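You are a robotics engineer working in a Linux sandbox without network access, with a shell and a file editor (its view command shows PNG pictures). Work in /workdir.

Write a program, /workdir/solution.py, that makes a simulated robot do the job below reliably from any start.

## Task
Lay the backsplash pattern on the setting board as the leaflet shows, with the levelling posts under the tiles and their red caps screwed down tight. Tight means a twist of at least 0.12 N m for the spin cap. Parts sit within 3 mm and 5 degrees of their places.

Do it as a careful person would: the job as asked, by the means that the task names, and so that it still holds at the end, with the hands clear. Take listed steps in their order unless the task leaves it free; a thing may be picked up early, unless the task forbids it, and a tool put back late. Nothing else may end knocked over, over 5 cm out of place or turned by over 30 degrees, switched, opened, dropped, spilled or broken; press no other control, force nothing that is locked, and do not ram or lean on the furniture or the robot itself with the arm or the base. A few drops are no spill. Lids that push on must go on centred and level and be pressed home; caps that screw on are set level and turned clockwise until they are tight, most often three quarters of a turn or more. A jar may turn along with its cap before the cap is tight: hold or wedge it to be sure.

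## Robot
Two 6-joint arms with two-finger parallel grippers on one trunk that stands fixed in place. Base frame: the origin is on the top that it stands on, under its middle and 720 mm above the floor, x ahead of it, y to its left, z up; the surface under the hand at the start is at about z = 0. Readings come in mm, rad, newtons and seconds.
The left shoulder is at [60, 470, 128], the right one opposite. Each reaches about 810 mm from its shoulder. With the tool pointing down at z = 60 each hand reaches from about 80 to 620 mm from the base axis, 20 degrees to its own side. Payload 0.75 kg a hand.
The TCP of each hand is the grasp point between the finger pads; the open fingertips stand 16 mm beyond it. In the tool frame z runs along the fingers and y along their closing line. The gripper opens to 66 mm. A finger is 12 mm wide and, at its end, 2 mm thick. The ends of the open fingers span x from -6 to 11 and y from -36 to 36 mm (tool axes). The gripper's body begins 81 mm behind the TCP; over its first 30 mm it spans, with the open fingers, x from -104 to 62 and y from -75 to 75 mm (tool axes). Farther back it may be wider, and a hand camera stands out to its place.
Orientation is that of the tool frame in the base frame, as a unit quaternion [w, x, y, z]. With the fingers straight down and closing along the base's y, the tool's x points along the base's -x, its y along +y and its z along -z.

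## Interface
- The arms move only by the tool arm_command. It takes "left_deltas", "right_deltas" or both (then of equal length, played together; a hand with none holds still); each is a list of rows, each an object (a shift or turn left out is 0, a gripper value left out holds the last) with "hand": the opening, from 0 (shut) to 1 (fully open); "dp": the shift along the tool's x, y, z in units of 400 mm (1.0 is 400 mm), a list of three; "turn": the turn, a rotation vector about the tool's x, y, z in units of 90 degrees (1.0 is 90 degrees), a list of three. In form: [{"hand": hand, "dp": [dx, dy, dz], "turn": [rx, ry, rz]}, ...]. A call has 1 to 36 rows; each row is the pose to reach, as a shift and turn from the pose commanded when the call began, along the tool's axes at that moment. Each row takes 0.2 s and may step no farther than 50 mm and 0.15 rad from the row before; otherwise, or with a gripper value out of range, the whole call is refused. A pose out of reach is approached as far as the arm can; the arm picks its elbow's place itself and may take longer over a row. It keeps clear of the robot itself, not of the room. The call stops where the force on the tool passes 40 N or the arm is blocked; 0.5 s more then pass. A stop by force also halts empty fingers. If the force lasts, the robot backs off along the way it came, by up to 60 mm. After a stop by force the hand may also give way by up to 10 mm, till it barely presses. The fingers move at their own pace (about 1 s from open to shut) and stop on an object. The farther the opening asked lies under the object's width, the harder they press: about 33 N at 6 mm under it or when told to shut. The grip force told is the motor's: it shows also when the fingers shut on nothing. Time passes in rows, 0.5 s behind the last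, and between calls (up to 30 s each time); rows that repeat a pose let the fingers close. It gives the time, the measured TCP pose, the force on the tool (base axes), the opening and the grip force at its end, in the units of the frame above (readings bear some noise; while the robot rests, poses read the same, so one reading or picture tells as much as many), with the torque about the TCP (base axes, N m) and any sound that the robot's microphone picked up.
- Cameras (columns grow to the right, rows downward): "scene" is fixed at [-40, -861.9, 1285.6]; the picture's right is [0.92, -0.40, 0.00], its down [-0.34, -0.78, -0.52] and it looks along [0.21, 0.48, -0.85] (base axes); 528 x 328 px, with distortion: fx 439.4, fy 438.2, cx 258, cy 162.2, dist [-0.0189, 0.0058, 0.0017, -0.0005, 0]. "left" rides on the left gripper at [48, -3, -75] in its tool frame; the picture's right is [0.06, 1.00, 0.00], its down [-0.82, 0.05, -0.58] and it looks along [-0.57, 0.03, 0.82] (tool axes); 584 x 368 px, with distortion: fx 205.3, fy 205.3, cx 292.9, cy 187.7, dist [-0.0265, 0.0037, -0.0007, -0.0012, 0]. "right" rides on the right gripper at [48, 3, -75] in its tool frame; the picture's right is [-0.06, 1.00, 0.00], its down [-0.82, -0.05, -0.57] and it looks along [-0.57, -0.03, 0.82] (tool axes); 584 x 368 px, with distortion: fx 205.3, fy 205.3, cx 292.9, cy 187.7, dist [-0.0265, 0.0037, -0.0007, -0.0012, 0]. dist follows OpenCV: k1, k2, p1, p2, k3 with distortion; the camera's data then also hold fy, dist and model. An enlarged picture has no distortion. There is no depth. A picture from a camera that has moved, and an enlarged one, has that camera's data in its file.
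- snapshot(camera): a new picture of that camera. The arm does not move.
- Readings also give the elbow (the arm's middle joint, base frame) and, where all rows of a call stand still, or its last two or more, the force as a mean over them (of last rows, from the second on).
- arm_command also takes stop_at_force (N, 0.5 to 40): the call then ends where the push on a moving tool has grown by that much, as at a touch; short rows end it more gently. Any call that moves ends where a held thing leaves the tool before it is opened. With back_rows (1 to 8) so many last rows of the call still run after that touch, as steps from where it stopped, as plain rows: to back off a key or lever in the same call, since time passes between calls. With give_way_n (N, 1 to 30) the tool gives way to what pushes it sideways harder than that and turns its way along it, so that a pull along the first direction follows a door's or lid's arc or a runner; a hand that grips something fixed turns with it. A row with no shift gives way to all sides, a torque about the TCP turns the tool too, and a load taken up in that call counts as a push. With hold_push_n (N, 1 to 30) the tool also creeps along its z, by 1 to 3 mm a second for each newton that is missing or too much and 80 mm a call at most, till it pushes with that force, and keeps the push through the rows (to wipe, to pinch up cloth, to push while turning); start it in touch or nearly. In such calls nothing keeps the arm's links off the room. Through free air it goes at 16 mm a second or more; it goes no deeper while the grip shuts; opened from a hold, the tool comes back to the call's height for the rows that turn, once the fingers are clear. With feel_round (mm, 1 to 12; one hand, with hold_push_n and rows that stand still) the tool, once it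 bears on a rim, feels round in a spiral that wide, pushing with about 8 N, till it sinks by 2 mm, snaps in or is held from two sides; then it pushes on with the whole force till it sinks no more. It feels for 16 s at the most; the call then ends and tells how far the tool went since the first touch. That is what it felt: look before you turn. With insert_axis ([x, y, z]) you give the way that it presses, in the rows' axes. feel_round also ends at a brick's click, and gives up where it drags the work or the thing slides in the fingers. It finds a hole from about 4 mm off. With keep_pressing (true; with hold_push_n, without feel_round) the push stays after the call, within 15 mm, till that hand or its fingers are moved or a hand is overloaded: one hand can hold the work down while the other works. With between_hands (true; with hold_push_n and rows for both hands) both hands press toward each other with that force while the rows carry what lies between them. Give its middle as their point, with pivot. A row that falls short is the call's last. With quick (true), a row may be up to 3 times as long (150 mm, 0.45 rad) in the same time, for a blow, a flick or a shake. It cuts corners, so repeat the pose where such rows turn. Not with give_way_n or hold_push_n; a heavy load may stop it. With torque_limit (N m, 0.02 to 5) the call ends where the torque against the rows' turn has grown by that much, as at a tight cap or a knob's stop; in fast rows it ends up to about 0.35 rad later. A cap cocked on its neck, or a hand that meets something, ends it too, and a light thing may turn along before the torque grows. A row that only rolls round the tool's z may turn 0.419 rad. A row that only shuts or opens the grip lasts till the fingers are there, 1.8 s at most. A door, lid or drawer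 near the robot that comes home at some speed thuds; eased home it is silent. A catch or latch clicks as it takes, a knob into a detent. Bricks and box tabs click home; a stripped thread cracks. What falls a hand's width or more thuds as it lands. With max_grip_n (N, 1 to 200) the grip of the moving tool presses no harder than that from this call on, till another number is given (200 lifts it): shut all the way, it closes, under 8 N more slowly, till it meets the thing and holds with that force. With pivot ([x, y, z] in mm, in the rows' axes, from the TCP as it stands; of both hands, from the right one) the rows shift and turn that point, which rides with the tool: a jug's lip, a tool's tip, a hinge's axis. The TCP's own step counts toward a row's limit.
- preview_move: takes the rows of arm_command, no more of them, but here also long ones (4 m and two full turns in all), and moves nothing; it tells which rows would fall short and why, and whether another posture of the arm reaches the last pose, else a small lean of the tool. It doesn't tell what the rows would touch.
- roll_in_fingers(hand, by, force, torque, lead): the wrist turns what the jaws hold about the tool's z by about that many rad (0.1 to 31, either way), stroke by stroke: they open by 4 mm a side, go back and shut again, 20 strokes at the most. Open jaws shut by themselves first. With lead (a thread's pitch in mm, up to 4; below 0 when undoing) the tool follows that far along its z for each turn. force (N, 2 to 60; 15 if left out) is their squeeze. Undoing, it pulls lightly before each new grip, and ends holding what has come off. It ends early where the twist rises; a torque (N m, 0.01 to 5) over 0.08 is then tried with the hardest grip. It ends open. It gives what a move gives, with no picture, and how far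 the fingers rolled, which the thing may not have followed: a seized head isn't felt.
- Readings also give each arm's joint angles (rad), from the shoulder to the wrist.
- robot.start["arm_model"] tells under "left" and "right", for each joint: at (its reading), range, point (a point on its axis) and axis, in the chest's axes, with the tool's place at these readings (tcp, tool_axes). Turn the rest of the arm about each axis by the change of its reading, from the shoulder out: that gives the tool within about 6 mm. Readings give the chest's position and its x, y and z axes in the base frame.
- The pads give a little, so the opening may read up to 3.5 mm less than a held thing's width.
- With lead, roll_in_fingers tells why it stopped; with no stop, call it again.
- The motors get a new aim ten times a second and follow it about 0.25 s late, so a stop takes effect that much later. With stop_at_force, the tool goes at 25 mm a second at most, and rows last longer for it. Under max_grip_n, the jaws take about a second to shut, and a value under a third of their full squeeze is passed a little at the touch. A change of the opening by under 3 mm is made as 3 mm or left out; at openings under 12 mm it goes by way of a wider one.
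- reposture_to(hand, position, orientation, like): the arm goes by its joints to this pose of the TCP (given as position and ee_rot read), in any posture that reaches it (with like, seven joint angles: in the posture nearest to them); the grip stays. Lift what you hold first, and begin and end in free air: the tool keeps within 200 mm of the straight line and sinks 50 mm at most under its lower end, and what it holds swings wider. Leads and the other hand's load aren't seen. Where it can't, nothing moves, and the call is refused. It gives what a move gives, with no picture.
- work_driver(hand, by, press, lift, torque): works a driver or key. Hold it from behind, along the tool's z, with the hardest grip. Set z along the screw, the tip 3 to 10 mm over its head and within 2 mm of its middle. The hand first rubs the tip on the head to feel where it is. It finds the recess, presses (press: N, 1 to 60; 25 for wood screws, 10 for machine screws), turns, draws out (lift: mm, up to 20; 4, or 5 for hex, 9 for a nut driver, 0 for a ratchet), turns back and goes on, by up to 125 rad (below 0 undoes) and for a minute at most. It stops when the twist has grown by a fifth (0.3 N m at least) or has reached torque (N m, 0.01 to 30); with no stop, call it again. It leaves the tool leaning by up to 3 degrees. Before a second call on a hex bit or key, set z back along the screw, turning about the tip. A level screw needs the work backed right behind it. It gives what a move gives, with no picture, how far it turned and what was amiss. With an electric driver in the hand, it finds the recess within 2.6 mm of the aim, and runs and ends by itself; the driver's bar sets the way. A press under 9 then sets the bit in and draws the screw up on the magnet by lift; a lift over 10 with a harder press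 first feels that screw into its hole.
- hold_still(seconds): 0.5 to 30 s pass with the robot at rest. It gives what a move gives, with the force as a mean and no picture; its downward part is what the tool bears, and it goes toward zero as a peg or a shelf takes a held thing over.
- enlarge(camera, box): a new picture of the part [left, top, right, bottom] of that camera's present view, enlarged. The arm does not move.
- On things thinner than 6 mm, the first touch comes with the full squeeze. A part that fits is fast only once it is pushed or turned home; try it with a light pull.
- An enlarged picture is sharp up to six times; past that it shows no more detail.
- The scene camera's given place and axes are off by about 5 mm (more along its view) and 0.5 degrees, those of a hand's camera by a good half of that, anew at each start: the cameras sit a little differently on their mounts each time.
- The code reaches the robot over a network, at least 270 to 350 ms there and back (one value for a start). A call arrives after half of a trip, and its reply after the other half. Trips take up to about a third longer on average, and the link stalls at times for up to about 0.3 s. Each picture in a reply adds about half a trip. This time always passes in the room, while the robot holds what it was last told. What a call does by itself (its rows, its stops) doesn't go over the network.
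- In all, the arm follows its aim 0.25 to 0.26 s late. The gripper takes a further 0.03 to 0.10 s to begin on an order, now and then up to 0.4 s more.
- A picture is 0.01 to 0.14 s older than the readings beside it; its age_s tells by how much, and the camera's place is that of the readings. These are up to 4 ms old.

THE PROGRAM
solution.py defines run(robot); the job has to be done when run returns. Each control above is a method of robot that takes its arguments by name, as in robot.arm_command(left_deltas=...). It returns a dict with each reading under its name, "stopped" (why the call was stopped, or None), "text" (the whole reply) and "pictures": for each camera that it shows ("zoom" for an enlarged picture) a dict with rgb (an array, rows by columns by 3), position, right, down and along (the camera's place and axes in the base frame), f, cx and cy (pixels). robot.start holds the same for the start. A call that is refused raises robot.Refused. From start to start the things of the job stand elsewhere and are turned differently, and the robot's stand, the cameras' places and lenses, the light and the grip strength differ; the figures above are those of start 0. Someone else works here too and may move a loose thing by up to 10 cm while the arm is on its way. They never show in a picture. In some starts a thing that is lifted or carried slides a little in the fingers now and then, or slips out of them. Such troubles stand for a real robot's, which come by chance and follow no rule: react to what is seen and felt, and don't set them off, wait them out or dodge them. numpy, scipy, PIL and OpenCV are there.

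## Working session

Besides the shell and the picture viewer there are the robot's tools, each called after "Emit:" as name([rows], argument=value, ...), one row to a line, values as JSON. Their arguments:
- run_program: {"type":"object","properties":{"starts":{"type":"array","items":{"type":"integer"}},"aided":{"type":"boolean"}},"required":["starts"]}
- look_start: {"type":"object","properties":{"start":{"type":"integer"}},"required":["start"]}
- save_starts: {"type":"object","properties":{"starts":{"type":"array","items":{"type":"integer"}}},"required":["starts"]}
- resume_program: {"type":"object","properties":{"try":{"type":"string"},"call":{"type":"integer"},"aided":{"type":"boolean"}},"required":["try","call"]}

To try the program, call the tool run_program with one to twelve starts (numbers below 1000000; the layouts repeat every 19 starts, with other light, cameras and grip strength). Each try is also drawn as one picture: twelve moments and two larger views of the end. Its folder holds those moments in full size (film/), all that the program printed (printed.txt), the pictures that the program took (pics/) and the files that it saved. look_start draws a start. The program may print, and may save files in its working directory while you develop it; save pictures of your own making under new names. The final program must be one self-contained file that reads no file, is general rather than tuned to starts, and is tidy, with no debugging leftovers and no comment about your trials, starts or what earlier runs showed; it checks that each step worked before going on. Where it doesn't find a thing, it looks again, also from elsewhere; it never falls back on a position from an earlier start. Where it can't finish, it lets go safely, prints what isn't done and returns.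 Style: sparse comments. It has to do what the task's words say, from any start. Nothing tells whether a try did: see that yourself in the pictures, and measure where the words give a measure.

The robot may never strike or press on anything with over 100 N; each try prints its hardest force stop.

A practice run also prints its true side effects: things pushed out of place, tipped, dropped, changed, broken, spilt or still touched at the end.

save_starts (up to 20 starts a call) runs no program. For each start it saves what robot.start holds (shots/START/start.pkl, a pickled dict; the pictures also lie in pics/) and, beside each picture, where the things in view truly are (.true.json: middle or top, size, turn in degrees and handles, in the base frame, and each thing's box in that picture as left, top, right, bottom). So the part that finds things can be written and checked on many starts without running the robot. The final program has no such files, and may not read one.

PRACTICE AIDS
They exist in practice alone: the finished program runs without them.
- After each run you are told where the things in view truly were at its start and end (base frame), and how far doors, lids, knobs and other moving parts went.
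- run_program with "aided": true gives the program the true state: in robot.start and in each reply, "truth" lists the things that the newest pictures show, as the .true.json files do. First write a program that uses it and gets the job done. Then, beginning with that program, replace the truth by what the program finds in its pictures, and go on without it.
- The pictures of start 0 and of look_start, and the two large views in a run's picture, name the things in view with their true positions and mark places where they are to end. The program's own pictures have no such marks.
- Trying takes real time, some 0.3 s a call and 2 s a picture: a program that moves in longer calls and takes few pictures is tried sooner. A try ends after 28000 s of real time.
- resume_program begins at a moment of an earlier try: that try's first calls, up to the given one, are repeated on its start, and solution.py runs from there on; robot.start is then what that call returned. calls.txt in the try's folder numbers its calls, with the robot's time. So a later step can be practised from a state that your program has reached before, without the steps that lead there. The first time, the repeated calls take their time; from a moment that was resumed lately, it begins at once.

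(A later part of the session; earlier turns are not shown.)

```bash
cd /workdir && cat src/10_geom.py src/20_arm.py
```

```text
import copy

import cv2
import numpy as np
from scipy import ndimage
from scipy.optimize import least_squares
from scipy.spatial import ConvexHull
from scipy.spatial.transform import Rotation

UP = np.array([0.0, 0.0, 1.0])


# ---------------------------------------------------------------- poses

def rot(axis, angle):
    c, s = np.cos(angle), np.sin(angle)
    i, j = (axis + 1) % 3, (axis + 2) % 3
    R = np.eye(3)
    R[i, i] = R[j, j] = c
    R[j, i], R[i, j] = s, -s
    return R


def pose(R=None, p=(0, 0, 0)):
    T = np.eye(4)
    if R is not None:
        T[:3, :3] = R
    T[:3, 3] = p
    return T


def flat(x, y, z=0.0, yaw=0.0):
    return pose(rot(2, yaw), (x, y, z))


def inv(T):
    return pose(T[:3, :3].T, -T[:3, :3].T @ T[:3, 3])


def apply(T, X):
    return np.asarray(X, float) @ T[:3, :3].T + T[:3, 3]


def twist(v):
    return pose(Rotation.from_rotvec(v[3:]).as_matrix(), v[:3])


def untwist(T):
    return np.r_[T[:3, 3], Rotation.from_matrix(T[:3, :3]).as_rotvec()]


def raised(T, dz):
    return flat(0, 0, dz) @ T


def yaw_of(T):
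    return np.arctan2(T[1, 0], T[0, 0])


def tilt_of(T):
    return np.arccos(np.clip(T[2, 2], -1, 1))


def wrap(angle, period=2 * np.pi):
    return (angle + period / 2) % period - period / 2


def pointing_down(p, yaw=0.0, lean=0.0):
    """Tool pose; the camera looks along yaw and a positive lean takes the wrist backwards."""
    return pose(rot(2, yaw) @ rot(1, -lean) @ np.diag([-1.0, 1.0, -1.0]), p)


# ---------------------------------------------------------------- arms

SIDE = {'left': -1, 'right': 1}
UPPER_ARM, FOREARM, HAND = np.array([59.55, 0.0, 300.0]), 300.0, 199.8
OPEN = 66.0
FRICTION = np.array([2.8, 11.0, 5.5, 2.5, 3.0, 3.0]) * 1e-3
STICTION = np.array([4.5, 14.0, 8.0, 4.5, 4.5, 4.5]) * 1e-3
SAG = np.array([0.0, -8.0, 0.0, 0.0, 0.0, 0.0]) * 1e-3


def shoulder(name):
    return np.array([60.0, -470.0 * SIDE[name], 128.0])


def forward(name, q):
    s = SIDE[name]
    base = rot(2, s * q[0])
    fore = base @ rot(1, q[1] + q[2])
    R = fore @ rot(2, s * q[3]) @ rot(1, q[4]) @ rot(2, s * q[5])
    return pose(R, shoulder(name) + base @ rot(1, q[1]) @ UPPER_ARM + fore[:, 2] * FOREARM + R[:, 2] * HAND)


def inverse(name, T, bend=0.2):
    """Joint angles for a tool pose, or None; bend is the least bend of the elbow."""
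    s = SIDE[name]
    w = T[:3, 3] - T[:3, 2] * HAND - shoulder(name)
    upper, crank = np.linalg.norm(UPPER_ARM), np.arctan2(UPPER_ARM[0], UPPER_ARM[2])
    c = (w @ w - upper ** 2 - FOREARM ** 2) / (2 * upper * FOREARM)
    if not -0.9 < c < np.cos(bend):
        return None
    e = np.arccos(c)
    turn = np.arctan2(w[1], w[0])
    lift = np.arctan2(np.hypot(w[0], w[1]), w[2]) - np.arctan2(FOREARM * np.sin(e), upper + FOREARM * np.cos(e))
    M = (rot(2, turn) @ rot(1, lift + e)).T @ T[:3, :3]
    return np.array([s * turn, lift - crank, e + crank, s * np.arctan2(M[1, 2], M[0, 2]),
                     np.arccos(np.clip(M[2, 2], -1, 1)), s * np.arctan2(M[2, 1], -M[2, 0])])


class Trouble(Exception):
    """The job cannot go on."""


class Blocked(Trouble):
    """A move cannot be made as planned."""


class Slipped(Trouble):
    """The held part has left the fingers."""


class Arm:
    """One arm. Poses are true ones: the readings with the calibrated base and joint offsets applied."""

    def __init__(self, robot, name):
        self.robot, self.name = robot, name
        self.base, self.offset = np.eye(4), np.zeros(6)
        self.lag, self.load = np.zeros(6), None
        self.read(robot.start)
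        self.before = self.q
        self.told_mount = inv(forward(name, self.q)) @ camera_pose(robot.start['pictures'][name])
        self.mount = self.told_mount.copy()
        self.wide = View(robot.start['pictures'][name], self)

    def read(self, reply):
        """Takes in a reply; the tool's position is told more finely than the joint angles and refines them."""
        q = np.delete(reply[self.name + '_joint angles'], 2)
        here = forward(self.name, q)[:3, 3]
        J = np.stack([(forward(self.name, q + d)[:3, 3] - here) / 1e-4 for d in np.eye(6) * 1e-4], 1)
        self.q = q + J.T @ np.linalg.solve(J @ J.T + 100 ** 2 * np.eye(3), reply[self.name + '_position'] - here)
        self.opening = reply[self.name + '_opening']
        self.torque = abs(reply[self.name + '_wrist_torque'][2])
        self.reply = reply

    def tool_at(self, q):
        return self.base @ forward(self.name, q + self.offset)

    @property
    def tool(self):
        return self.tool_at(self.q)

    def joints(self, T, bend=0.3):
        q = inverse(self.name, inv(self.base) @ T, bend)
        if q is None:
            return None
        q = q - self.offset
        within = abs(q[0]) < 2.6 and -1.5 < q[1] < 1.17 and abs(q[3]) < 1.6 and 0.35 < q[4] < 2.14 and abs(q[5]) < 2.98
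        return q if within else None

    def command(self, aims, hand=None, **options):
        """Plays aims (joint angles of the motors) as rows from the present aim."""
        origin = inv(forward(self.name, self.q + self.lag + SAG))
        rows = []
        for q in aims:
            step = untwist(origin @ forward(self.name, q + SAG))
            rows.append({'dp': (step[:3] / 400).tolist(), 'turn': (step[3:] / (np.pi / 2)).tolist()})
            if hand is not None:
                rows[-1]['hand'] = float(np.clip(hand / OPEN, 0, 1))
        self.before = self.q
        try:
            self.read(self.robot.arm_command(**{self.name + '_deltas': rows}, **options))
        except self.robot.Refused as refusal:
            raise Blocked(str(refusal))
        stopped, short = self.reply['stopped'], 'out of reach' in self.reply['text']
        self.lag = -SAG if stopped else np.zeros(6) if short else aims[-1] - self.q
        if self.load and ('left the tool' in (stopped or '') or self.opening < max(self.load.shape.width - 6, 1.2)):
            raise Slipped('a %s slipped from the %s hand' % (self.load.shape.name, self.name))
        return not (stopped or short)

    def follow(self, path, free=True, **options):
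        """Follows joint angles, leading each joint by its friction in the way that it has to go."""
        before, lead, aims = self.q, self.lag, []
        for i, q in enumerate(path):
            ahead = path[min(i + 2, len(path) - 1)] - before
            lead = np.where(np.abs(ahead) > 1.1e-3, np.sign(ahead) * FRICTION, np.clip(lead, -FRICTION, FRICTION))
            aims.append(q + lead)
            before = q
        start = self.q
        done = self.command(aims, **options)
        if done and free:
            moved = (self.q - start) * np.sign(lead) > 2.5e-3
            self.lag = np.where(moved | (np.abs(self.q - start) > 0.03), lead, np.clip(self.lag, -FRICTION, FRICTION))
        return done

    def path(self, start, goal, speed):
        """Eased joint path that swings round the shoulder with the tool's radius and height blended evenly."""
        centre = shoulder(self.name)
        ends = [forward(self.name, q + self.offset)[:3, 3] - centre for q in (start, goal)]
        ends = np.array([(np.hypot(p[0], p[1]), np.arctan2(p[1], p[0]), p[2]) for p in ends])

        def at(t):
            q = start + (goal - start) * t
            r, a, z = ends[0] + (ends[1] - ends[0]) * t
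            T = pose(forward(self.name, q + self.offset)[:3, :3], centre + (r * np.cos(a), r * np.sin(a), z))
            exact = inverse(self.name, T, 0.15)
            return q if exact is None else q + wrap(exact - self.offset - q)

        marks = [forward(self.name, at(t)) for t in np.linspace(0, 1, 9)]
        steps = np.array([untwist(inv(a) @ b) for a, b in zip(marks, marks[1:])])
        size = 8 * max(np.linalg.norm(steps[:, :3], axis=1).max() / speed, np.linalg.norm(steps[:, 3:], axis=1).max() / 0.115)
        pace = np.r_[0.5, np.ones(max(int(np.ceil(size)) - 1, 0)), 0.5, 0.2, 0.05]
        return [at(t) for t in np.cumsum(pace) / pace.sum()]

    def move(self, T, speed=34.0, **options):
        goal = self.joints(T, 0.2)
        if goal is None:
            raise Blocked('a pose is out of reach')
        path = self.path(self.q, goal, speed)
        while path:
            count = len(path) if len(path) <= 26 else min(26, len(path) - 5)
            if not self.follow(path[:count], **options):
                return False
            path = path[count:]
        return True

    def miss(self, T):
        tool = self.tool
        return np.r_[T[:3, 3] - tool[:3, 3], Rotation.from_matrix(T[:3, :3] @ tool[:3, :3].T).as_rotvec()]

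    def nudge(self, change):
        """Moves some joints by a little and eases the pull on the others, so that they stay stuck."""
        way, change = np.sign(change), np.clip(change, -0.02, 0.02)
        stuck = np.where(way * self.lag > FRICTION, np.minimum(np.abs(self.lag) + 1.5e-3, 0.035), 0)
        lead = np.where(way == 0, 0.5 * self.lag, way * np.max([np.abs(change) + FRICTION, STICTION, stuck], axis=0))
        start = self.q
        done = self.command([self.q + lead] * 2)
        self.lag = np.where((self.q - start) * way > 1.4e-3, way * FRICTION, self.lag)
        return done

    def settle(self, T, across=0.5, height=0.8, tries=8):
        """Closes in on T: with the large joints as far as friction lets them, the rest with the wrist."""
        for turn in range(tries + 1):
            error = self.miss(T)
            J = np.stack([self.miss(self.tool_at(self.q + d)) / 1e-4 for d in np.eye(6) * 1e-4], 1)
            change = np.linalg.solve(J, error)
            if np.hypot(*error[:2]) < across and abs(error[2]) < height and np.abs(error[3:]).max() < 0.015:
                return True
            coarse = np.where(np.abs(change) > 3e-3, change, 0) * (1, 1, 1, 0, 0, 0)
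            if abs(error[2] - J[2] @ coarse) > 0.8 * height:
                coarse[2] += (error[2] - J[2] @ coarse) / J[2, 2]
            rest = error - J @ coarse
            fine = np.linalg.solve(J[[0, 1, 5], 3:], rest[[0, 1, 5]])
            fine = np.where(np.abs(fine) > (3e-3 * across, 3e-3 * across, 5e-3), fine, 0)
            if turn == tries or not self.nudge(np.r_[coarse[:3], fine]):
                break
        return False

    def roll(self, by, step, **options):
        """Turns the wrist alone, clockwise as seen from above."""
        shares = np.linspace(0, 1, max(int(np.ceil(abs(by) / step)), 1) + 1)[1:]
        return self.command([self.q + self.lag + np.eye(6)[5] * SIDE[self.name] * by * share for share in shares], **options)

    @property
    def wrist(self):
        return SIDE[self.name] * self.q[5]

    def grip(self, width):
        self.load = None
        self.command([self.q + self.lag], hand=width)

    def foresee(self, T):
        """A view without a picture of its own, for the geometry of the camera at a tool pose."""
        view = copy.copy(self.wide)
        view.opening = OPEN
        view.locate(T)
        return view

    def look(self, box=None):
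        if box is None:
            return View(self.robot.snapshot(camera=self.name)['pictures'][self.name], self)
        return View(self.robot.enlarge(camera=self.name, box=[int(round(b)) for b in box])['pictures']['zoom'], self)


def camera_pose(picture):
    u, _, vt = np.linalg.svd(np.c_[picture['right'], picture['down'], picture['along']])
    return pose(u @ vt, picture['position'])
```

```bash
cd /workdir && cat src/80_job.py
```

```text
# ---------------------------------------------------------------- the job

# Place, height, yaw and lean of the right hand; mirrored for the left.
SURVEY = ((330, -110, 230, 1.57, 0.3), (350, -130, 230, 1.57, 0), (350, -250, 240, 1.57, 0), (350, -370, 240, 1.57, 0),
          (370, -490, 240, 1.57, 0), (380, -610, 240, 1.57, 0), (440, -420, 240, 0, 0.25), (400, -230, 240, 0, 0.25),
          (300, -330, 240, 0, 0), (190, -200, 240, 0, 0))
SURVEY_SHIFTS = ((0, 0, 0, 0, 0), (45, 40, -30, -0.5, 0), (-45, -40, -30, 0.5, 0))
REST = (260, -560, 240, 0.3)
TIGHT = 0.33


def close_up(arm, shape, T, margin=12.0):
    """An enlarged picture of the place where a part should be."""
    here = arm.foresee(arm.tool)
    uv = here.pixels(apply(T, box(*(shape.size[:2] + 2 * margin), 0, shape.size[2])))
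    low, high = np.clip([uv.min(0) - 4, uv.max(0) + 4], 0, (here.width - 1, here.height - 1))
    return arm.look([*low, *high] if (high - low).min() > 20 else None)


def pads_square(held):
    """The pose in the tool's frame that a part takes once the pads have closed on it."""
    y = np.array([0.0, np.sign(held[1, 1]), 0.0])
    z = held[:3, 2] * (1, 0, 1) / np.hypot(held[0, 2], held[2, 2])
    return pose(np.c_[np.cross(y, z), y, z], held[:3, 3] * (1, 0, 1))


def levelled(T, z=0.0):
    return flat(*T[:2, 3], z, yaw_of(T))


class Job:
    def __init__(self, robot):
        self.robot, self.arms = robot, [Arm(robot, name) for name in ('right', 'left')]
        self.board, self.loose, self.laid = None, [], []
        self.out, self.surveys = set(self.arms), 0

    # -- getting about

    def things(self, without=None):
        return fixtures(self.board) + [(part.shape, part.pose) for part in self.loose + self.laid if part is not without]

    def terrain(self, without=None, near=None):
        return Terrain(self.board, self.things(without) + [(SPACERS, self.board)], near)

    def go(self, arm, goal, **options):
        for least in (0, 130, 170):
            if all(arm.move(T, **options) for T in route(arm, goal, self.terrain(), least)):
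                return
            say('  go stopped', extra(arm))
            if np.linalg.norm(arm.miss(goal)[:3]) < 40:
                break
        raise Blocked('the %s hand did not get where it should' % arm.name)

    def park(self, arm):
        if arm in self.out:
            self.go(arm, mirrored(arm, *REST), hand=OPEN)
            self.out.discard(arm)

    def travel(self, arm, goal, **options):
        for other in self.arms:
            if other is not arm:
                self.park(other)
        self.out.add(arm)
        self.go(arm, goal, **options)

    def visit(self, arm, goal):
        """Brings the empty hand to a pose to look from, if it can."""
        try:
            if goal is not None:
                self.travel(arm, goal, hand=OPEN)
        except Blocked:
            return False
        return goal is not None

    def rise(self, arm, height=HOVER):
        here = arm.tool
        arm.move(raised(here, 10), 4)
        arm.move(within_reach(arm, raised(here, height), 0.25), 14)

    # -- finding things

    def get_bearings(self):
        """Calibrates both arms on the board and finds the parts."""
        self.board = max((seek_board(arm.wide) for arm in self.arms), key=lambda found: found[1])[0]
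        boards, views = [], []
        for arm in self.arms:
            sightings = []
            for dx, dy, *rest in CALIBRATION:
                if self.visit(arm, within_reach(arm, mirrored(arm, self.board[0, 3] + dx, SIDE[arm.name] * self.board[1, 3] + dy, *rest))):
                    sightings.append(Sighting(arm.look()))
            sightings = [sighting for sighting in sightings if sighting.good]
            if len(sightings) < 4:
                raise Trouble('the setting board was not found')
            boards.append(calibrate(arm, sightings))
            say('calibrated', arm.name, len(sightings), arm.offset * 57.3, boards[-1][:3, 3])
            self.board = levelled(boards[0], BED_HEIGHT)
            arm.base = self.board @ inv(boards[-1])
            views += self.views_from(arm, SURVEY)
        self.board = flat(*np.mean([T[:2, 3] for T in boards], axis=0), BED_HEIGHT, np.mean([yaw_of(T) for T in boards]))
        for arm, T in zip(self.arms, boards):
            arm.base = self.board @ inv(T)
        for view in views:
            view.locate()
        self.take_stock(views)

    def views_from(self, arm, stations):
        return [arm.look() for station in stations if self.visit(arm, within_reach(arm, mirrored(arm, *station)))]

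    def survey(self, near=None):
        """Looks over the table anew, all of it or the part near a point; each full round looks from other places."""
        self.surveys += near is None
        views, stations = [], np.add(SURVEY, SURVEY_SHIFTS[self.surveys % 3 if near is None else 0])
        for arm in sorted(self.arms, key=lambda arm: arm not in self.out):
            spots = [apply(mirrored(arm, *station), (-10, 0, station[2]))[:2] for station in stations]
            views += self.views_from(arm, [s for s, spot in zip(stations, spots) if near is None or np.linalg.norm(spot - near) < 240])
        self.take_stock(views, near)

    def take_stock(self, views, near=None):
        x, y = self.board[:2, 3]
        low, high = np.array([40, y - 640]), np.array([x + 420, y + 640])
        if near is not None:
            low, high = np.maximum(low, near - 230), np.minimum(high, near + 230)
        kept = [part for part in self.loose if part.astray or (near is not None and np.linalg.norm(part.at - near) >= 160)]
        fixed = fixtures(self.board) + [(part.shape, part.pose) for part in self.laid + kept if part.astray]
        found = [part for part in find_parts(views, Grid(low, high, 1.5), fixed) if near is None or np.linalg.norm(part.at - near) < 160]
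        found = distinct(found + kept, 0.0)
        self.loose = [part for kind in KINDS for part in [part for part in found if part.kind == kind][:self.wanted(kind)]]
        say('stock', near, len(self.loose), [(p.kind[:2], *p.at.astype(int).tolist(), round(float(p.score), 2)) for p in self.loose])

    def wanted(self, kind):
        return STOCK[kind] - sum(part.kind == kind for part in self.laid)

    def views_round(self, arm, shape, T, height, margin, count, views=()):
        """Close-ups of a place from as many sides, each well away from those before."""
        views, terrain, stations = list(views), self.terrain(), []
        top = max(T[2, 3] + height, terrain.under(T[:3, 3], 50) + 34)
        outline = apply(T, underside(shape) + UP * shape.size[2])
        for yaw in yaw_of(arm.tool) + np.radians(np.arange(0, 360, 20)):
            station = within_reach(arm, pointing_down((*T[:2, 3], top), yaw))
            if station is not None and terrain.room(apply(station, BODY), 16) > 16:
                view = arm.foresee(station)
                stations.append((view, sample(view.clear(), view.pixels(outline), True).mean(), arm.joints(station)[5]))

        def merit(station):
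            view, shown, wrist = station
            apart = min([np.linalg.norm((view.eye - other.eye)[:2]) for other in views] + [90])
            return shown + apart / 90 - 0.06 * abs(wrist - arm.q[5])

        while stations and len(views) < count:
            best = stations.pop(int(np.argmax([merit(station) for station in stations])))
            if self.visit(arm, best[0].tool):
                views.append(close_up(arm, shape, T, margin))
        return views

    def search(self, part, views, guess, radius, span, place):
        """Finds how a part has come to lie, within a radius and a span of degrees of the guess."""
        shape = part.shape
        step = 1.5 if radius < 20 else 2.5
        turns = steps(span, np.degrees(2.6 * step / np.hypot(*shape.size[:2]))) if shape.period else [0.0]
        poses = variants(levelled(guess), x=steps(radius, step), y=steps(radius, step), yaw=turns)
        poses = self.terrain(part, guess[:2, 3]).resting(shape, poses)
        if shape is CAP and np.linalg.norm(place[:2, 3] - guess[:2, 3]) < radius:
            poses = np.r_[poses, variants(flat(*place[:3, 3], yaw_of(guess)), x=steps(2, 2), y=steps(2, 2), z=np.arange(0, 14, 1.5))]
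        limits = spread(1.0, 0.8, 1.2, 1.2 if shape.period else 0.1)
        T, share = locate(views, shape, poses, part.colour, limits, likely=guess if radius < 20 else None) if views else (guess, 0.0)
        say('  search', radius, len(views), 'share %.2f' % share, untwist(inv(guess) @ T) * DEG, 'z %.1f' % T[2, 3])
        self.robot.note('search', part.kind, T, share, guess, radius, span, len(views), part.colour, job_state(self))
        if share > 0.55:
            part.pose, part.score = T if T[2, 3] > 2.5 or tilt_of(T) > 0.05 else levelled(T), 2.0
        return share > 0.55

    def find_again(self, arm, part, guess, place):
        """Finds a part that has fallen or been pushed away, and counts it among the loose ones."""
        if part in self.loose:
            self.loose.remove(part)
        for height, radius, span in ((85, 55, 30), (135, 90, 90)):
            guess = levelled(guess, self.terrain().under(guess[:3, 3]))
            views = self.views_round(arm, part.shape, guess, height, radius, 3)
            if self.search(part, views, guess, radius, min(span, np.degrees(part.shape.period) / 2), place):
                self.loose.append(part)
                return
        self.survey()
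        if sum(other.kind == part.kind for other in self.loose) < self.wanted(part.kind):
            raise Trouble('a %s was lost' % part.shape.name)

    def inspect(self, arm, part):
        """Measures a part that lies under the hand; tells whether it is there."""
        view = close_up(arm, part.shape, part.pose)
        blockers = [] if part.astray else [(shape, T) for shape, T in self.things(part) if shape is BOARD or shape is CAP]
        slack = 0.8 if part.astray else 2.5
        limits = spread(slack, 0.3, 0.1, 1.6 * slack if part.shape.period else 0.1)
        turns = (0, np.pi / 2) if part.shape is POST and not part.astray else (0,)
        fits = [fit_part([view], part.shape, part.pose @ flat(0, 0, 0, turn), limits, blockers) for turn in turns]
        T, share, _ = max(fits, key=lambda fit: fit[2])
        say('  inspect', 'share %.2f' % share, untwist(inv(part.pose) @ T) * DEG)
        self.robot.note('inspect', part.kind, T, share)
        colour = face_colour(view, part.shape, T, view.clear())
        if share < (0.5 if part.astray else 0.6) or colour is None:
            return False
        part.pose, part.score, part.colour = T if part.astray else levelled(T), 2.0, colour
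        return True

    def in_hand(self, arm):
        """Measures how the held part sits in the fingers, where it may have slid."""
        part = arm.load
        view = close_up(arm, part.shape, arm.tool @ part.held, 11)
        before, limits = view.tool @ part.held, np.r_[1.0, 0.3, 0.8, np.radians([0.3, 1.2, 0.3])]
        best, most = before, 0.55
        for pitches in ([0.0], steps(15, 3)):
            poses = variants(before, x=steps(11, 1.3), z=np.arange(-10, 3.1, 1.3), pitch=pitches)
            T, share = locate([view], part.shape, poses, part.colour, limits, likely=before, count=4)
            if share > most:
                best, most = T, share + 0.05
            if share > 0.75:
                break
        say('  in hand', 'share %.2f' % share, untwist(inv(before) @ best) * DEG, arm.opening)
        self.robot.note('hand', part.kind, best, share, part.held)
        part.held = inv(view.tool) @ best

    # -- handling

    def plan(self, kind, place):
        """The part to fetch, its grasp, the grasp at the far end, and whether that end is its place."""
        shape, parts = KINDS[kind], [part for part in self.loose if part.kind == kind]
        gives = releases(shape, place, self.setting(place, parts), ways_to_hold(self.arms, shape, LEANS[:1 if shape is CAP else 7]))
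        choices = []
        for part in [part for part in parts if part.astray] or parts:
            takes = grasps(shape, part.pose, self.terrain(part, part.at), ways_to_hold(self.arms, shape), failed=part.failed)
            choices.append((best_pair(takes, gives), part, takes))
        for (cost, take, give), part, takes in sorted(choices, key=lambda choice: choice[0][0]):
            relay = best_relay(shape, takes, gives, self.terrain(part)) if cost > 5 else (np.inf, None, None)
            if relay[0] + 4 < cost:
                return part, relay[1], relay[2], False
            if take is not None:
                return part, take, give, True
        return None

    def setting(self, place, without=()):
        """What the fingers must keep off at a place; the joints between the tiles have room for them."""
        parts = [part for part in self.laid if part.shape in (POST, CAP)]
        parts += [part for part in self.loose if not (part.astray and part in without)]
        return Terrain(self.board, fixtures(self.board) + [(part.shape, part.pose) for part in parts], place[:2, 3])

    def pick(self, part, grasp, place):
        """Takes the part up, if it still lies as the grasp expects."""
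        arm, shape, before = grasp.arm, part.shape, part.pose
        self.travel(arm, raised(grasp.pose @ grasp.tool, HOVER), hand=shape.width + grasp.play)
        if not self.inspect(arm, part):
            if part.astray:
                part.failed.append(grasp)
                self.find_again(arm, part, part.pose, place)
            else:
                self.survey(part.at)
            return False
        moved = apply(part.pose, underside(shape)) - apply(before, underside(shape))
        if np.linalg.norm(moved, axis=1).max() > 1.5 + 0.7 * abs(grasp.margin):
            return False
        lying = part.pose @ inv(before) @ grasp.pose
        tool = lying @ grasp.tool
        above = lying @ flat(0, 0, (11 if shape is POST else shape.size[2]) + 5 - apply(grasp.tool, FINGERTIPS)[2]) @ grasp.tool
        there = arm.move(above, 12)
        arm.settle(above, max(grasp.slack / 4, 0.4), 2.0, 3 if grasp.slack > 3 else 6)
        if there and arm.move(tool, 4):
            arm.settle(tool, 2.0, 0.7, 3)
        miss = arm.miss(tool)
        if miss[2] > -2.5:
            arm.grip(0.0)
        say('  pick miss', miss[:3], 'opening', arm.opening)
        if miss[2] <= -2.5 or abs(arm.opening + 0.7 - shape.width) > min(3.5, shape.width / 2):
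            arm.grip(shape.width + grasp.play)
            self.rise(arm)
            part.failed.append(grasp)
            return False
        self.loose.remove(part)
        arm.load, part.pose, part.held = part, lying, pads_square(inv(arm.tool) @ lying)
        self.rise(arm)
        self.in_hand(arm)
        return True

    def carry(self, arm, T):
        """Brings the held part over a pose and checks how it is held."""
        self.travel(arm, within_reach(arm, raised(T, HOVER) @ inv(arm.load.held), 0.25), speed=26)
        self.in_hand(arm)

    def let_go(self, arm, play):
        part = arm.load
        part.pose = arm.tool @ part.held
        self.loose.append(part)
        arm.grip(part.shape.width + play)
        self.rise(arm)

    def set_down(self, arm, spot):
        """Puts the held part down on a free spot."""
        part = arm.load
        self.carry(arm, spot)
        arm.move(raised(spot, 16) @ inv(part.held), 12)
        self.in_hand(arm)
        tool = spot @ inv(part.held)
        arm.move(raised(tool, -1), 4)
        arm.settle(raised(tool, -0.5), 5.0, 1.0, 2)
        reached = flat(*-arm.miss(tool)[:2]) @ spot
        self.let_go(arm, 8)
        part.pose = reached

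    def lay(self, arm, place):
        """Sets the held part into its place on the board and looks how it has come to lie."""
        part = arm.load
        self.carry(arm, place)
        if self.setting(place).room(apply(place @ inv(part.held), finger_points(arm.opening + 3)), 1) < -1.5:
            raise Blocked('the fingers have no room at the place')
        {POST: self.set_post, CAP: self.set_cap}.get(part.shape, self.set_tile)(arm, part, place)
        self.let_go(arm, 10 if part.shape in (POST, CAP) else 2)
        self.check(arm, part, place)

    def check(self, arm, part, place):
        guess = flat(*place[:3, 3], yaw_of(part.pose) if part.shape is CAP else yaw_of(place))
        arm.grip(OPEN)
        views = self.views_round(arm, part.shape, guess, HOVER + 20, 14, 2, [close_up(arm, part.shape, guess, 14)])
        if not self.search(part, views, guess, 9, 8, place):
            self.find_again(arm, part, guess, place)
        say('  sits', part.sits_at(place))

    def set_tile(self, arm, part, place):
        shift, turn = dodge(inv(self.board) @ place, part.shape)

        def at(height, away):
            return flat(*self.board[:3, 0] * shift * away) @ place @ flat(0, 0, height, turn * away) @ inv(part.held)

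        if shift or turn:
            arm.move(at(39, 2.5), 8)
            arm.settle(at(39, 2.5), 1.3, 3.0, 2)
        for _ in range(3):
            arm.move(at(17, 2.0), 8)
            self.in_hand(arm)
            arm.settle(at(17, 2.0), 1.2, 3.0, 3)
            arm.move(at(9, 1.0), 5)
            arm.settle(at(9, 1.0), 0.8, 2.0, 2)
            arm.move(at(5, 0.4), 3)
            arm.settle(at(5, 0.4), 0.6, 1.5, 4)
            m = arm.miss(at(5, 0.4))
            arm.move(at(-1.5, 0.3), 3)
            say('  tile miss', m[:3], 'down', arm.miss(at(0, 0)) * DEG)
            if arm.miss(at(0, 0))[2] > -2.4:
                break

    def set_post(self, arm, part, place):
        for _ in range(3):
            arm.move(raised(place, 16) @ inv(part.held), 10)
            self.in_hand(arm)
            tool = place @ inv(part.held)
            for height, speed in ((8.5, 5), (5, 2)):
                arm.move(raised(tool, height), speed)
                arm.settle(raised(tool, height), 0.35, 1.2 if height > 6 else 2.5, 6)
                say('  post miss', height, arm.miss(raised(tool, height))[:3])
            arm.move(raised(tool, -1), 2)
            say('  post down', arm.miss(tool) * DEG)
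            if arm.miss(tool)[2] > -2.0:
                break

    def set_cap(self, arm, part, place):
        for _ in range(3):
            arm.move(raised(place, 32) @ inv(part.held), 10)
            self.in_hand(arm)
            tool = place @ inv(part.held)
            arm.move(raised(tool, 25), 5)
            arm.settle(raised(tool, 25), 0.7, 2.0, 4)
            arm.move(raised(tool, 4), 4)
            say('  cap down', arm.miss(tool) * DEG)
            if arm.miss(tool)[2] > -13:
                return
        raise Blocked('the cap does not go onto the stem')

    def stroke(self, arm):
        """Turns the held cap clockwise as far as the wrist allows; tells whether it has come tight."""
        while arm.wrist < 2.5:
            if not arm.roll(min(2.7 - arm.wrist, 5.2), 0.15, torque_limit=0.12):
                for _ in range(12):
                    if arm.wrist > 2.9:
                        break
                    arm.roll(0.05, 0.05)
                    say('    creep %.2f %.3f %.2f' % (arm.wrist, SIDE[arm.name] * arm.lag[5], arm.torque), extra(arm))
                    if arm.torque >= TIGHT and SIDE[arm.name] * arm.lag[5] >= 0.04:
                        return True
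        return False

    def screw(self, arm, cap, place):
        """Screws a cap that is on its stem down tight, gripping it anew on its flats for each stroke."""
        def hold(heading):
            return pointing_down(place[:3, 3] + UP * 34, heading)

        starts = [hold(yaw_of(cap.pose) + eighth * np.pi / 4) for eighth in range(8)]
        starts = [(SIDE[arm.name] * q[5], T) for T in starts for q in [arm.joints(T)] if q is not None and abs(q[5]) < 2.75]
        T = min(starts, key=lambda start: start[0])[1]
        self.travel(arm, within_reach(arm, raised(T, HOVER), 0.25), hand=42)
        for _ in range(9):
            arm.move(T, 8)
            arm.settle(T, 0.7, 1.5, 3)
            arm.grip(0.0)
            arm.move(raised(T, -4), 3)
            tight = self.stroke(arm)
            say('  stroke', tight, 'wrist %.2f' % arm.wrist, arm.miss(T)[:3], arm.opening)
            arm.grip(42)
            cap.pose = flat(*cap.pose[:3, 3], yaw_of(arm.tool))
            if tight:
                break
            arm.roll(-np.floor((arm.wrist + 2.75) / (np.pi / 4)) * np.pi / 4, 0.4)
            T = hold(yaw_of(arm.tool) + np.pi)
        arm.roll(-0.5 * arm.wrist, 0.4)
        self.rise(arm)
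        return tight

    def tighten(self, cap, place):
        able = [arm for arm in self.arms if arm.joints(pointing_down(place[:3, 3] + UP * 50, 0), 0.35) is not None]
        arm = min(able, key=lambda arm: np.linalg.norm(shoulder(arm.name) - place[:3, 3]) - 40 * (arm in self.out))
        for _ in range(3):
            tight = self.screw(arm, cap, place)
            self.check(arm, cap, place)
            if tight and cap.sits_at(place) and cap.pose[2, 3] < place[2, 3] + 1.5:
                return
        raise Trouble('a cap could not be screwed down tight')

    def fetch(self, kind, place):
        """Takes a part one leg of the way to its place."""
        plan = self.plan(kind, place)
        if plan is None:
            if self.surveys > 5:
                raise Trouble('no %s was found that a hand can take' % KINDS[kind].name)
            return self.survey()
        part, take, give, direct = plan
        say('%.0f' % max(arm.reply['time_s'] for arm in self.arms), kind, part.at.astype(int), take.arm.name, take.way[1:], 'play', take.play,
            take.slack, take.margin, 'cost %.1f' % take.cost, 'to', give.pose[:2, 3].astype(int), direct)
        try:
            if self.pick(part, take, place):
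                (self.lay if direct else self.set_down)(take.arm, give.pose)
        except Blocked as trouble:
            say('  BLOCKED', trouble)
            part.failed.append(take)
            if take.arm.load:
                self.set_down(take.arm, part.pose)

    def after_slip(self, place):
        arm = next(arm for arm in self.arms if arm.load)
        part, arm.load = arm.load, None
        now, back = arm.tool @ part.held, (arm.tool_at(arm.before) - arm.tool) @ part.held[:, 3]
        guess = flat(*back[:2] * min(0.5, 25 / (np.linalg.norm(back) + 1e-6))) @ now
        say('  SLIP', now[:3, 3], back[:3], extra(arm))
        self.rise(arm, 25)
        self.find_again(arm, part, guess, place)

    def put(self, kind, place):
        """Brings one part of a kind into its place."""
        for _ in range(16):
            for part in self.loose:
                if part.kind == kind and part.sits_at(place):
                    if part.shape is CAP:
                        self.tighten(part, place)
                    self.loose.remove(part)
                    self.laid.append(part)
                    return
            try:
                self.fetch(kind, place)
            except Slipped:
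                self.after_slip(place)
        raise Trouble('a %s could not be brought into its place' % KINDS[kind].name)
```

```bash
cd /workdir && cat src/70_plan.py src/75_pattern.py src/30_shapes.py
```

```text
# ---------------------------------------------------------------- planning

FINGERTIPS = np.array([2.7, 0.0, 16.0])
LEANS = (0.0, 0.12, -0.12, 0.24, -0.24, 0.36, -0.36, 0.48, 0.6)
HOVER = 48.0
# Height of the fingertips and the places along the part where it may be taken. At the first, the camera sees both its ends.
HOLDS = {LONG: (3.5, (-8, 0, 10, -22, 22, -36, 36)), SQUARE: (3.5, (0, 12, -12)), TRIM: (4.0, (-20, -34, -48, 0, 25, 48)),
         CAP: (16.0, (-FINGERTIPS[0],)), POST: (4.5, (0,))}
# Ways to fit the fingers round a part: their play, shift to one side, rise, the margin that they need and the cost.
FITS = ([(14, 0, 0, 8, 0.0), (14, 0, 0, 2, 1.5), (8, 0, 0, 2, 3.0)]
        + [(play, aside, rise, 0, 5.0 + 0.3 * rise ** 2 + cost) for rise in (0, 1.5, 3, 4.5, 5.8)
           for play, aside, cost in ((8, 0, 0), (14, 5.5, 1), (14, -5.5, 1), (4, 0, 2))]
        + [(4, 0, 2, -2, 22.0)])
FITS.sort(key=lambda fit: fit[-1])


def block(x, y, z, step=12.0):
    return np.stack(np.meshgrid(*(np.linspace(a, b, int((b - a) / step) + 2) for a, b in (x, y)), z), -1).reshape(-1, 3)


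# Rail, bracket, camera and wrist of the gripper.
BODY = np.concatenate([block((-18, 18), (-75, 75), (-73, -101)), block((-118, -35), (-22, 22), (-97, -140)),
                       block((38, 62), (-9, 9), (-73, -95)), block((-40, 40), (-40, 40), (-130, -220), 30.0)])


def finger_points(opening):
    rings = np.r_[np.linspace(*FINGER[:2], 15), np.linspace(*FINGER[1:3], 4), FINGER[3:]]
    return np.array([(x, side * (opening / 2 + y), z) for z, x0, x1, thick in rings
                     for side in (-1, 1) for y in (0, thick) for x in np.linspace(x0, x1, 6)])


def underside(shape):
    half = shape.size[:2] / 2
    return block((-half[0], half[0]), (-half[1], half[1]), (0.0,), 7.0)


class Terrain(Grid):
    """Heights of all that stands on the table, or finely of the part of it round a point."""

    def __init__(self, board, things, near=None):
        super().__init__(*(((-200, -950), (950, 950), 2.0) if near is None else (near - 200, near + 200, 0.5)))
        height, self.grown = np.zeros(self.shape, np.float32), {}
        self.fill(height, apply(board, BOARD.solids[0].corners), BED_HEIGHT)
        for x, y in RECESSES:
            self.fill(height, apply(board @ flat(x, y), box(31, 25, 0, 0)), BED_HEIGHT - 3)
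        solids = [apply(T, solid.corners) for shape, T in things if shape not in (EASEL, BOARD) for solid in shape.solids]
        for corners in sorted(solids, key=lambda corners: corners[:, 2].max()):
            self.fill(height, corners, float(corners[:, 2].max()))
        depth = (self.xy - board[:2, 3]) @ board[:2, 0] - EASEL_FRONT
        self.grown[0] = np.where(self.cover([(EASEL, board)]), 10 + EASEL_SLOPE * depth, height).astype(np.float32)

    def under(self, points, margin=0):
        """Greatest height within margin mm of each point."""
        if margin not in self.grown:
            disc = cv2.getStructuringElement(cv2.MORPH_ELLIPSE, (2 * int(abs(margin) / self.cell) + 1,) * 2)
            self.grown[margin] = (cv2.dilate if margin > 0 else cv2.erode)(self.grown[0], disc)
        cells = np.clip(np.round((points[..., :2] - self.low) / self.cell).astype(int), 0, np.array(self.shape) - 1)
        return self.grown[margin][cells[..., 0], cells[..., 1]]

    def room(self, points, margin):
        return (points[:, 2] - self.under(points, margin)).min()

    def resting(self, shape, poses):
        """The level poses lowered and tilted until the part's foot bears on the terrain."""
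        half = shape.size[:2] / 2 - 0.6
        foot = block((-half[0], half[0]), (-half[1], half[1]), (0.0,), 2.2)[:, :2]
        if shape is CAP:
            foot = foot[np.abs(np.linalg.norm(foot, axis=1) - 17) < 1.3]
        else:
            foot = foot[(np.abs(foot) > half - 0.1).any(1) | (np.arange(len(foot)) % 23 == 0)]
        ground = self.under(foot @ poses[:, :2, :2].transpose(0, 2, 1) + poses[:, None, :2, 3])
        foot, slopes = foot.astype(np.float32), np.zeros((len(poses), 2), np.float32)
        for softness in np.geomspace(5, 0.12, 22, dtype=np.float32):
            gaps = ground - slopes @ foot.T
            bearing = np.exp(np.maximum(gaps - gaps.max(1, keepdims=True), -20 * softness) / softness)
            slopes += 1.2 * softness * (bearing @ foot) / bearing.sum(1, keepdims=True) / np.square(half, dtype=np.float32)
        rested = poses.copy()
        rested[:, 2, 3] = (ground - slopes @ foot.T).max(1)
        tilts = np.c_[slopes[:, 1], -slopes[:, 0], np.zeros(len(poses))]
        rested[:, :3, :3] = poses[:, :3, :3] @ Rotation.from_rotvec(np.arcsin(np.clip(tilts, -0.7, 0.7))).as_matrix()
        return rested


class Grasp:
    """An arm's way to hold a part that lies at a pose; tool is the hand's pose in the part's frame."""

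    def __init__(self, shape, T, way, turn):
        self.shape, self.way = shape, way
        self.arm, shift, lean = way
        self.pose = T @ flat(0, 0, 0, turn)
        height, shifts = HOLDS[shape]
        self.tool = pointing_down((shift, 0, height + 3 * abs(lean)), 0, lean) @ flat(*-FINGERTIPS)
        self.cost = abs(shift - shifts[0]) / 12 + 12 * lean ** 2 + 2 * abs(lean)
        self.play = self.slack = self.margin = None

    def fit(self, play, aside, rise, margin, cost):
        self.tool = flat(0, aside, rise) @ self.tool
        self.play, self.slack, self.margin = play, play / 2 - abs(aside), margin
        self.cost += cost

    def likeness(self, other):
        gap = untwist(inv(other.pose @ other.tool) @ self.pose @ self.tool) / (30, 30, 30, 0.35, 0.35, 0.35)
        return np.exp(-gap @ gap) * (self.arm is other.arm)


def ways_to_hold(arms, shape, leans=LEANS):
    return [(arm, shift, lean) for arm in arms for shift in HOLDS[shape][1] for lean in leans]


def grasps(shape, T, terrain, ways, fits=FITS, failed=()):
    """The cheapest grasp of a part at T, for each way to hold it that can be reached and leaves room."""
    fingers = {play: finger_points(shape.width + play) for play in {fit[0] for fit in fits}}
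    found = {}
    for way in ways:
        centre = shoulder(way[0].name)
        if np.linalg.norm(T[:2, 3] - centre[:2]) > 660 + 230 * abs(way[2]):
            continue
        for turn in np.arange(0, 2 * np.pi - 0.01, shape.period or np.pi / 8):
            grasp = Grasp(shape, T, way, turn)
            tool = grasp.pose @ grasp.tool
            high = grasp.arm.joints(raised(tool, HOVER), 0.35)
            low = None if high is None else grasp.arm.joints(tool)
            if low is None or terrain.room(apply(tool, BODY), 8) < 6:
                continue
            for fit in fits:
                if terrain.room(apply(grasp.pose @ flat(0, *fit[1:3]) @ grasp.tool, fingers[fit[0]]), fit[3]) > 0.4:
                    grasp.fit(*fit)
                    own_foot = np.linalg.norm((apply(tool, [(0, -50, -40), (0, 50, -40)]) - centre)[:, :2], axis=1).min()
                    grasp.cost += 3 * (terrain.room(apply(tool, BODY), 16) < 14) + max(150 - own_foot, 0) / 3
                    grasp.cost += 4 * max(0.85 - high[2], 0) + 0.08 * low[5] ** 2 + 2 * max(abs(low[5]) - 2.6, 0)
                    grasp.cost += sum(6 * grasp.likeness(other) for other in failed)
                    if way not in found or grasp.cost < found[way].cost:
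                        found[way] = grasp
                    break
    return found


def releases(shape, T, terrain, ways):
    return grasps(shape, T, terrain, ways, [(4, 0, 0, 2, 0.0)])


def best_pair(takes, gives):
    pairs = [(takes[way].cost + gives[way].cost, takes[way], gives[way]) for way in takes if way in gives]
    return min(pairs, key=lambda pair: pair[0], default=(np.inf, None, None))


def cheapest(found, count):
    return sorted(found, key=lambda way: found[way].cost)[:count]


def best_relay(shape, takes, gives, terrain):
    """Cost and first leg of the best way to put a part down on a free spot and take it up anew."""
    if not takes or not gives:
        return np.inf, None, None
    ends = [shoulder(cheapest(found, 1)[0][0].name)[:2] for found in (takes, gives)]
    spots = np.dstack(np.meshgrid(np.arange(110, 560, 12), np.arange(-420, 421, 12))).reshape(-1, 2)
    spots = spots[np.argsort(np.max([np.abs(np.linalg.norm(spots - end, axis=1) - 400) for end in ends], axis=0))]
    footprint, best, tried = underside(shape), (np.inf, None, None), 0
    for spot in spots[terrain.under(spots, 16) == 0]:
        for yaw in np.arange(0, shape.period or 0.1, np.pi / 12):
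            T = flat(*spot, 0, yaw)
            if terrain.room(apply(T, footprint), 8) >= 0:
                cost, take, give = best_pair(takes, grasps(shape, T, terrain, cheapest(takes, 5), FITS[:3]))
                if cost < best[0]:
                    cost += best_pair(grasps(shape, T, terrain, cheapest(gives, 6), FITS[:3]), gives)[0]
                    best = min(best, (cost + (terrain.room(apply(T, footprint), 16) < 0), take, give), key=lambda pair: pair[0])
                tried += 1
        if tried > (150 if best[1] else 2000):
            break
    return best


def route(arm, goal, terrain, least=0):
    """Poses that lead the hand, with what it holds, to the goal clear of the terrain and at least so high."""
    low = finger_points(arm.opening)
    if arm.load:
        low = np.r_[low, apply(arm.load.held, underside(arm.load.shape))]

    def room(T):
        return min(terrain.room(apply(T, low), 8), terrain.room(apply(T, BODY), 16) - 4)

    def drawn(T, height, share):
        T = flat(*((shoulder(arm.name) - T[:3, 3]) * (share, share, 0))) @ raised(T, max(height - T[2, 3], 0))
        return within_reach(arm, T, 0.3)

    start = arm.tool
    enough = min(14.0, room(start) - 2, room(goal) - 2)
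    for height, share in [(0, 0)] + [(height, share) for share in (0, 0.15, 0.3, -0.5) for height in (85, 105, 130, 170, 230)]:
        stops = [drawn(start, height, share), drawn(goal, height, share)]
        if height < least or any(T is None for T in stops):
            continue
        stops = [T for T, end in zip(stops, (start, goal)) if np.linalg.norm(T[:3, 3] - end[:3, 3]) > 3] + [goal]
        joints = [arm.q] + [arm.joints(T, 0.2) for T in stops]
        if all(q is not None for q in joints) and all(
                room(arm.tool_at(q)) >= enough for a, b in zip(joints, joints[1:]) for q in arm.path(a, b, 10.0)):
            return stops
    raise Blocked('no free way for the %s hand' % arm.name)

# The leaflet's steps: kind of part and its place on the board.
PATTERN = ([('post', x, y) for x, y in RECESSES]
           + [('trim', 79.5, 66.25), ('trim', 79.5, -66.25)]
           + [('green', 41.5, 79.5), ('orange', 41.5, 0.0), ('white', 41.5, -79.5)]
           + [('blue', -11.5, 106.0), ('white', -11.5, 26.5), ('green', -11.5, -79.5)]
           + [('white', -64.5, 79.5), ('green', -64.5, -26.5), ('orange', -64.5, -106.0)]
           + [('cap', x, y) for x, y in RECESSES])
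SEAT_HEIGHT = {'post': -3.0, 'cap': 12.0}


def seat(kind, x, y):
    """A part's final pose in the board's frame."""
    return flat(x, y, SEAT_HEIGHT.get(kind, 0.0), np.pi / 2)


def dodge(place, shape):
    """Shift across the row and turn that keep a tile 1 mm farther off the posts beside its place on the board."""
    beside = [(y - place[1, 3], np.sign(place[0, 3] - x)) for x, y in RECESSES
              if abs(x - place[0, 3]) < 30 and abs(y - place[1, 3]) < shape.size[0] / 2 + 8]
    if len(beside) == 2:
        return 0.0, -beside[0][1] / beside[0][0]
    return (beside[0][1] if beside else 0.0), 0.0

# ---------------------------------------------------------------- shapes

class Solid:
    """A convex body with points strung along its edges."""

    def __init__(self, corners, gap=2.5, crease=0.55):
        self.corners = np.array(corners, float)
        hull = ConvexHull(self.corners)
        self.planes = np.unique(hull.equations.round(5), axis=0)
        points, ways, faces = [], [], []
        for i, simplex in enumerate(hull.simplices):
            for k, j in enumerate(hull.neighbors[i]):
                if j < i or hull.equations[i, :3] @ hull.equations[j, :3] > 0.9999:
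                    continue
                a, b = self.corners[np.delete(simplex, k)]
                length = np.linalg.norm(b - a)
                count = int(np.clip(round(length / gap), 1, 25))
                for t in (np.arange(count) + 0.5) / count:
                    points.append(a + (b - a) * t)
                    ways.append((b - a) / length)
                    faces.append(hull.equations[[i, j], :3])
        self.points, self.ways, self.faces = np.array(points), np.array(ways), np.array(faces)
        self.sharp = (self.faces[:, 0] * self.faces[:, 1]).sum(1) < np.cos(crease)

    def hides(self, eye, X, grow=0.0):
        """Whether the body lies between the eye and the points (all in its own frame)."""
        start = self.planes[:, :3] @ eye + self.planes[:, 3] - grow
        rate = (X - eye) @ self.planes[:, :3].T
        t = -start / np.where(np.abs(rate) < 1e-9, 1e-9, rate)
        enter = np.where(rate < 0, t, 0).max(1)
        leave = np.where(rate >= 0, t, 1).min(1)
        return enter < np.minimum(leave, 1)


def box(x, y, z0, z1):
    return [(a * x / 2, b * y / 2, z) for a in (-1, 1) for b in (-1, 1) for z in (z0, z1)]


def turned(profile, sides=32):
    angles = np.arange(sides) * 2 * np.pi / sides
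    return [(r * np.cos(a), r * np.sin(a), z) for r, z in profile for a in angles]


class Shape:
    """A part as convex solids. Its frame has z up from the middle of its foot; the fingers close along y."""

    def __init__(self, name, solids, size=(1, 1, 1), period=0.0, width=None):
        self.name, self.solids, self.size, self.period = name, solids, np.array(size, float), period
        self.width = width or self.size[1]

    def edges(self, eye):
        """Points, directions and outline flags of the edges seen from the eye."""
        found = []
        for solid in self.solids:
            front = np.einsum('nkc,nc->nk', solid.faces, eye - solid.points) > 0
            outline = front[:, 0] != front[:, 1]
            seen = outline | (front.all(1) & solid.sharp)
            for other in self.solids:
                if other is not solid:
                    seen &= ~other.hides(eye, solid.points, -0.15)
                    outline &= ~other.hides(eye, eye + (solid.points - eye) * 3)
            found.append((solid.points[seen], solid.ways[seen], outline[seen]))
        return [np.concatenate(column) for column in zip(*found)]

    def hides(self, eye, X, grow=0.0):
        return np.any([solid.hides(eye, X, grow) for solid in self.solids], axis=0)


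def trim_corners():
    corners = []
    for x, radius in ((62.6, 8.9), (63.7, 7.7)):
        arc = [(radius * np.cos(a), 11 + radius * np.sin(a)) for a in np.linspace(0, np.pi, 13)]
        corners += [(end * x, y, z) for end in (-1, 1) for y, z in arc + [(-radius, 0), (radius, 0)]]
    return corners


def glaze(x, y):
    return Solid(box(x, y, 4, 11) + box(x - 2, y - 2, 12, 12)[::2], 2.0, 1.0)


LONG = Shape('long tile', [glaze(101, 48)], (101, 48, 12), np.pi)
SQUARE = Shape('square tile', [glaze(48, 48)], (48, 48, 12), np.pi / 2)
TRIM = Shape('pencil trim', [Solid(trim_corners(), 1.2, 1.0)], (127.5, 18, 20), np.pi)
POST = Shape('levelling post', [Solid(box(24, 30, 0, 2.1), 1.2), Solid(box(16.3, 3.7, 2.1, 10.7) + box(8, 2.1, 13.7, 13.7)[::2], 1.2),
                                Solid(turned([(2, 13.7), (2, 35.3), (1.3, 36.2)], 24), 1.5, 1.0)], (24, 30, 36.2), np.pi, 3.7)
CAP = Shape('spin cap', [Solid(turned([(19, 0), (19, 2.7), (13.5, 10.9)], 64), 2.5, 1.2),
                         Solid(turned([(13.2, 10.9), (13.2, 30)], 40), 2.0), Solid(turned([(2.45, 30), (2.45, 30.1)], 16))], (38, 38, 30), 0.0, 26.4)


# Sections of a finger in the tool's frame: z, least and greatest x, thickness.
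FINGER = np.array([(16, -3.2, 8.5, 2), (-20, -16, 18.5, 13), (-45, -26, 26, 21), (-62, -22, 24, 23)], float)


def finger(side, opening, grow=0.0):
    """Corners of a finger's hull in the tool's frame."""
    return np.array([(x, side * (opening / 2 + y), z + grow) for z, x0, x1, thick in FINGER
                     for x in (x0 - grow, x1 + grow) for y in (-grow, thick + grow)])
```

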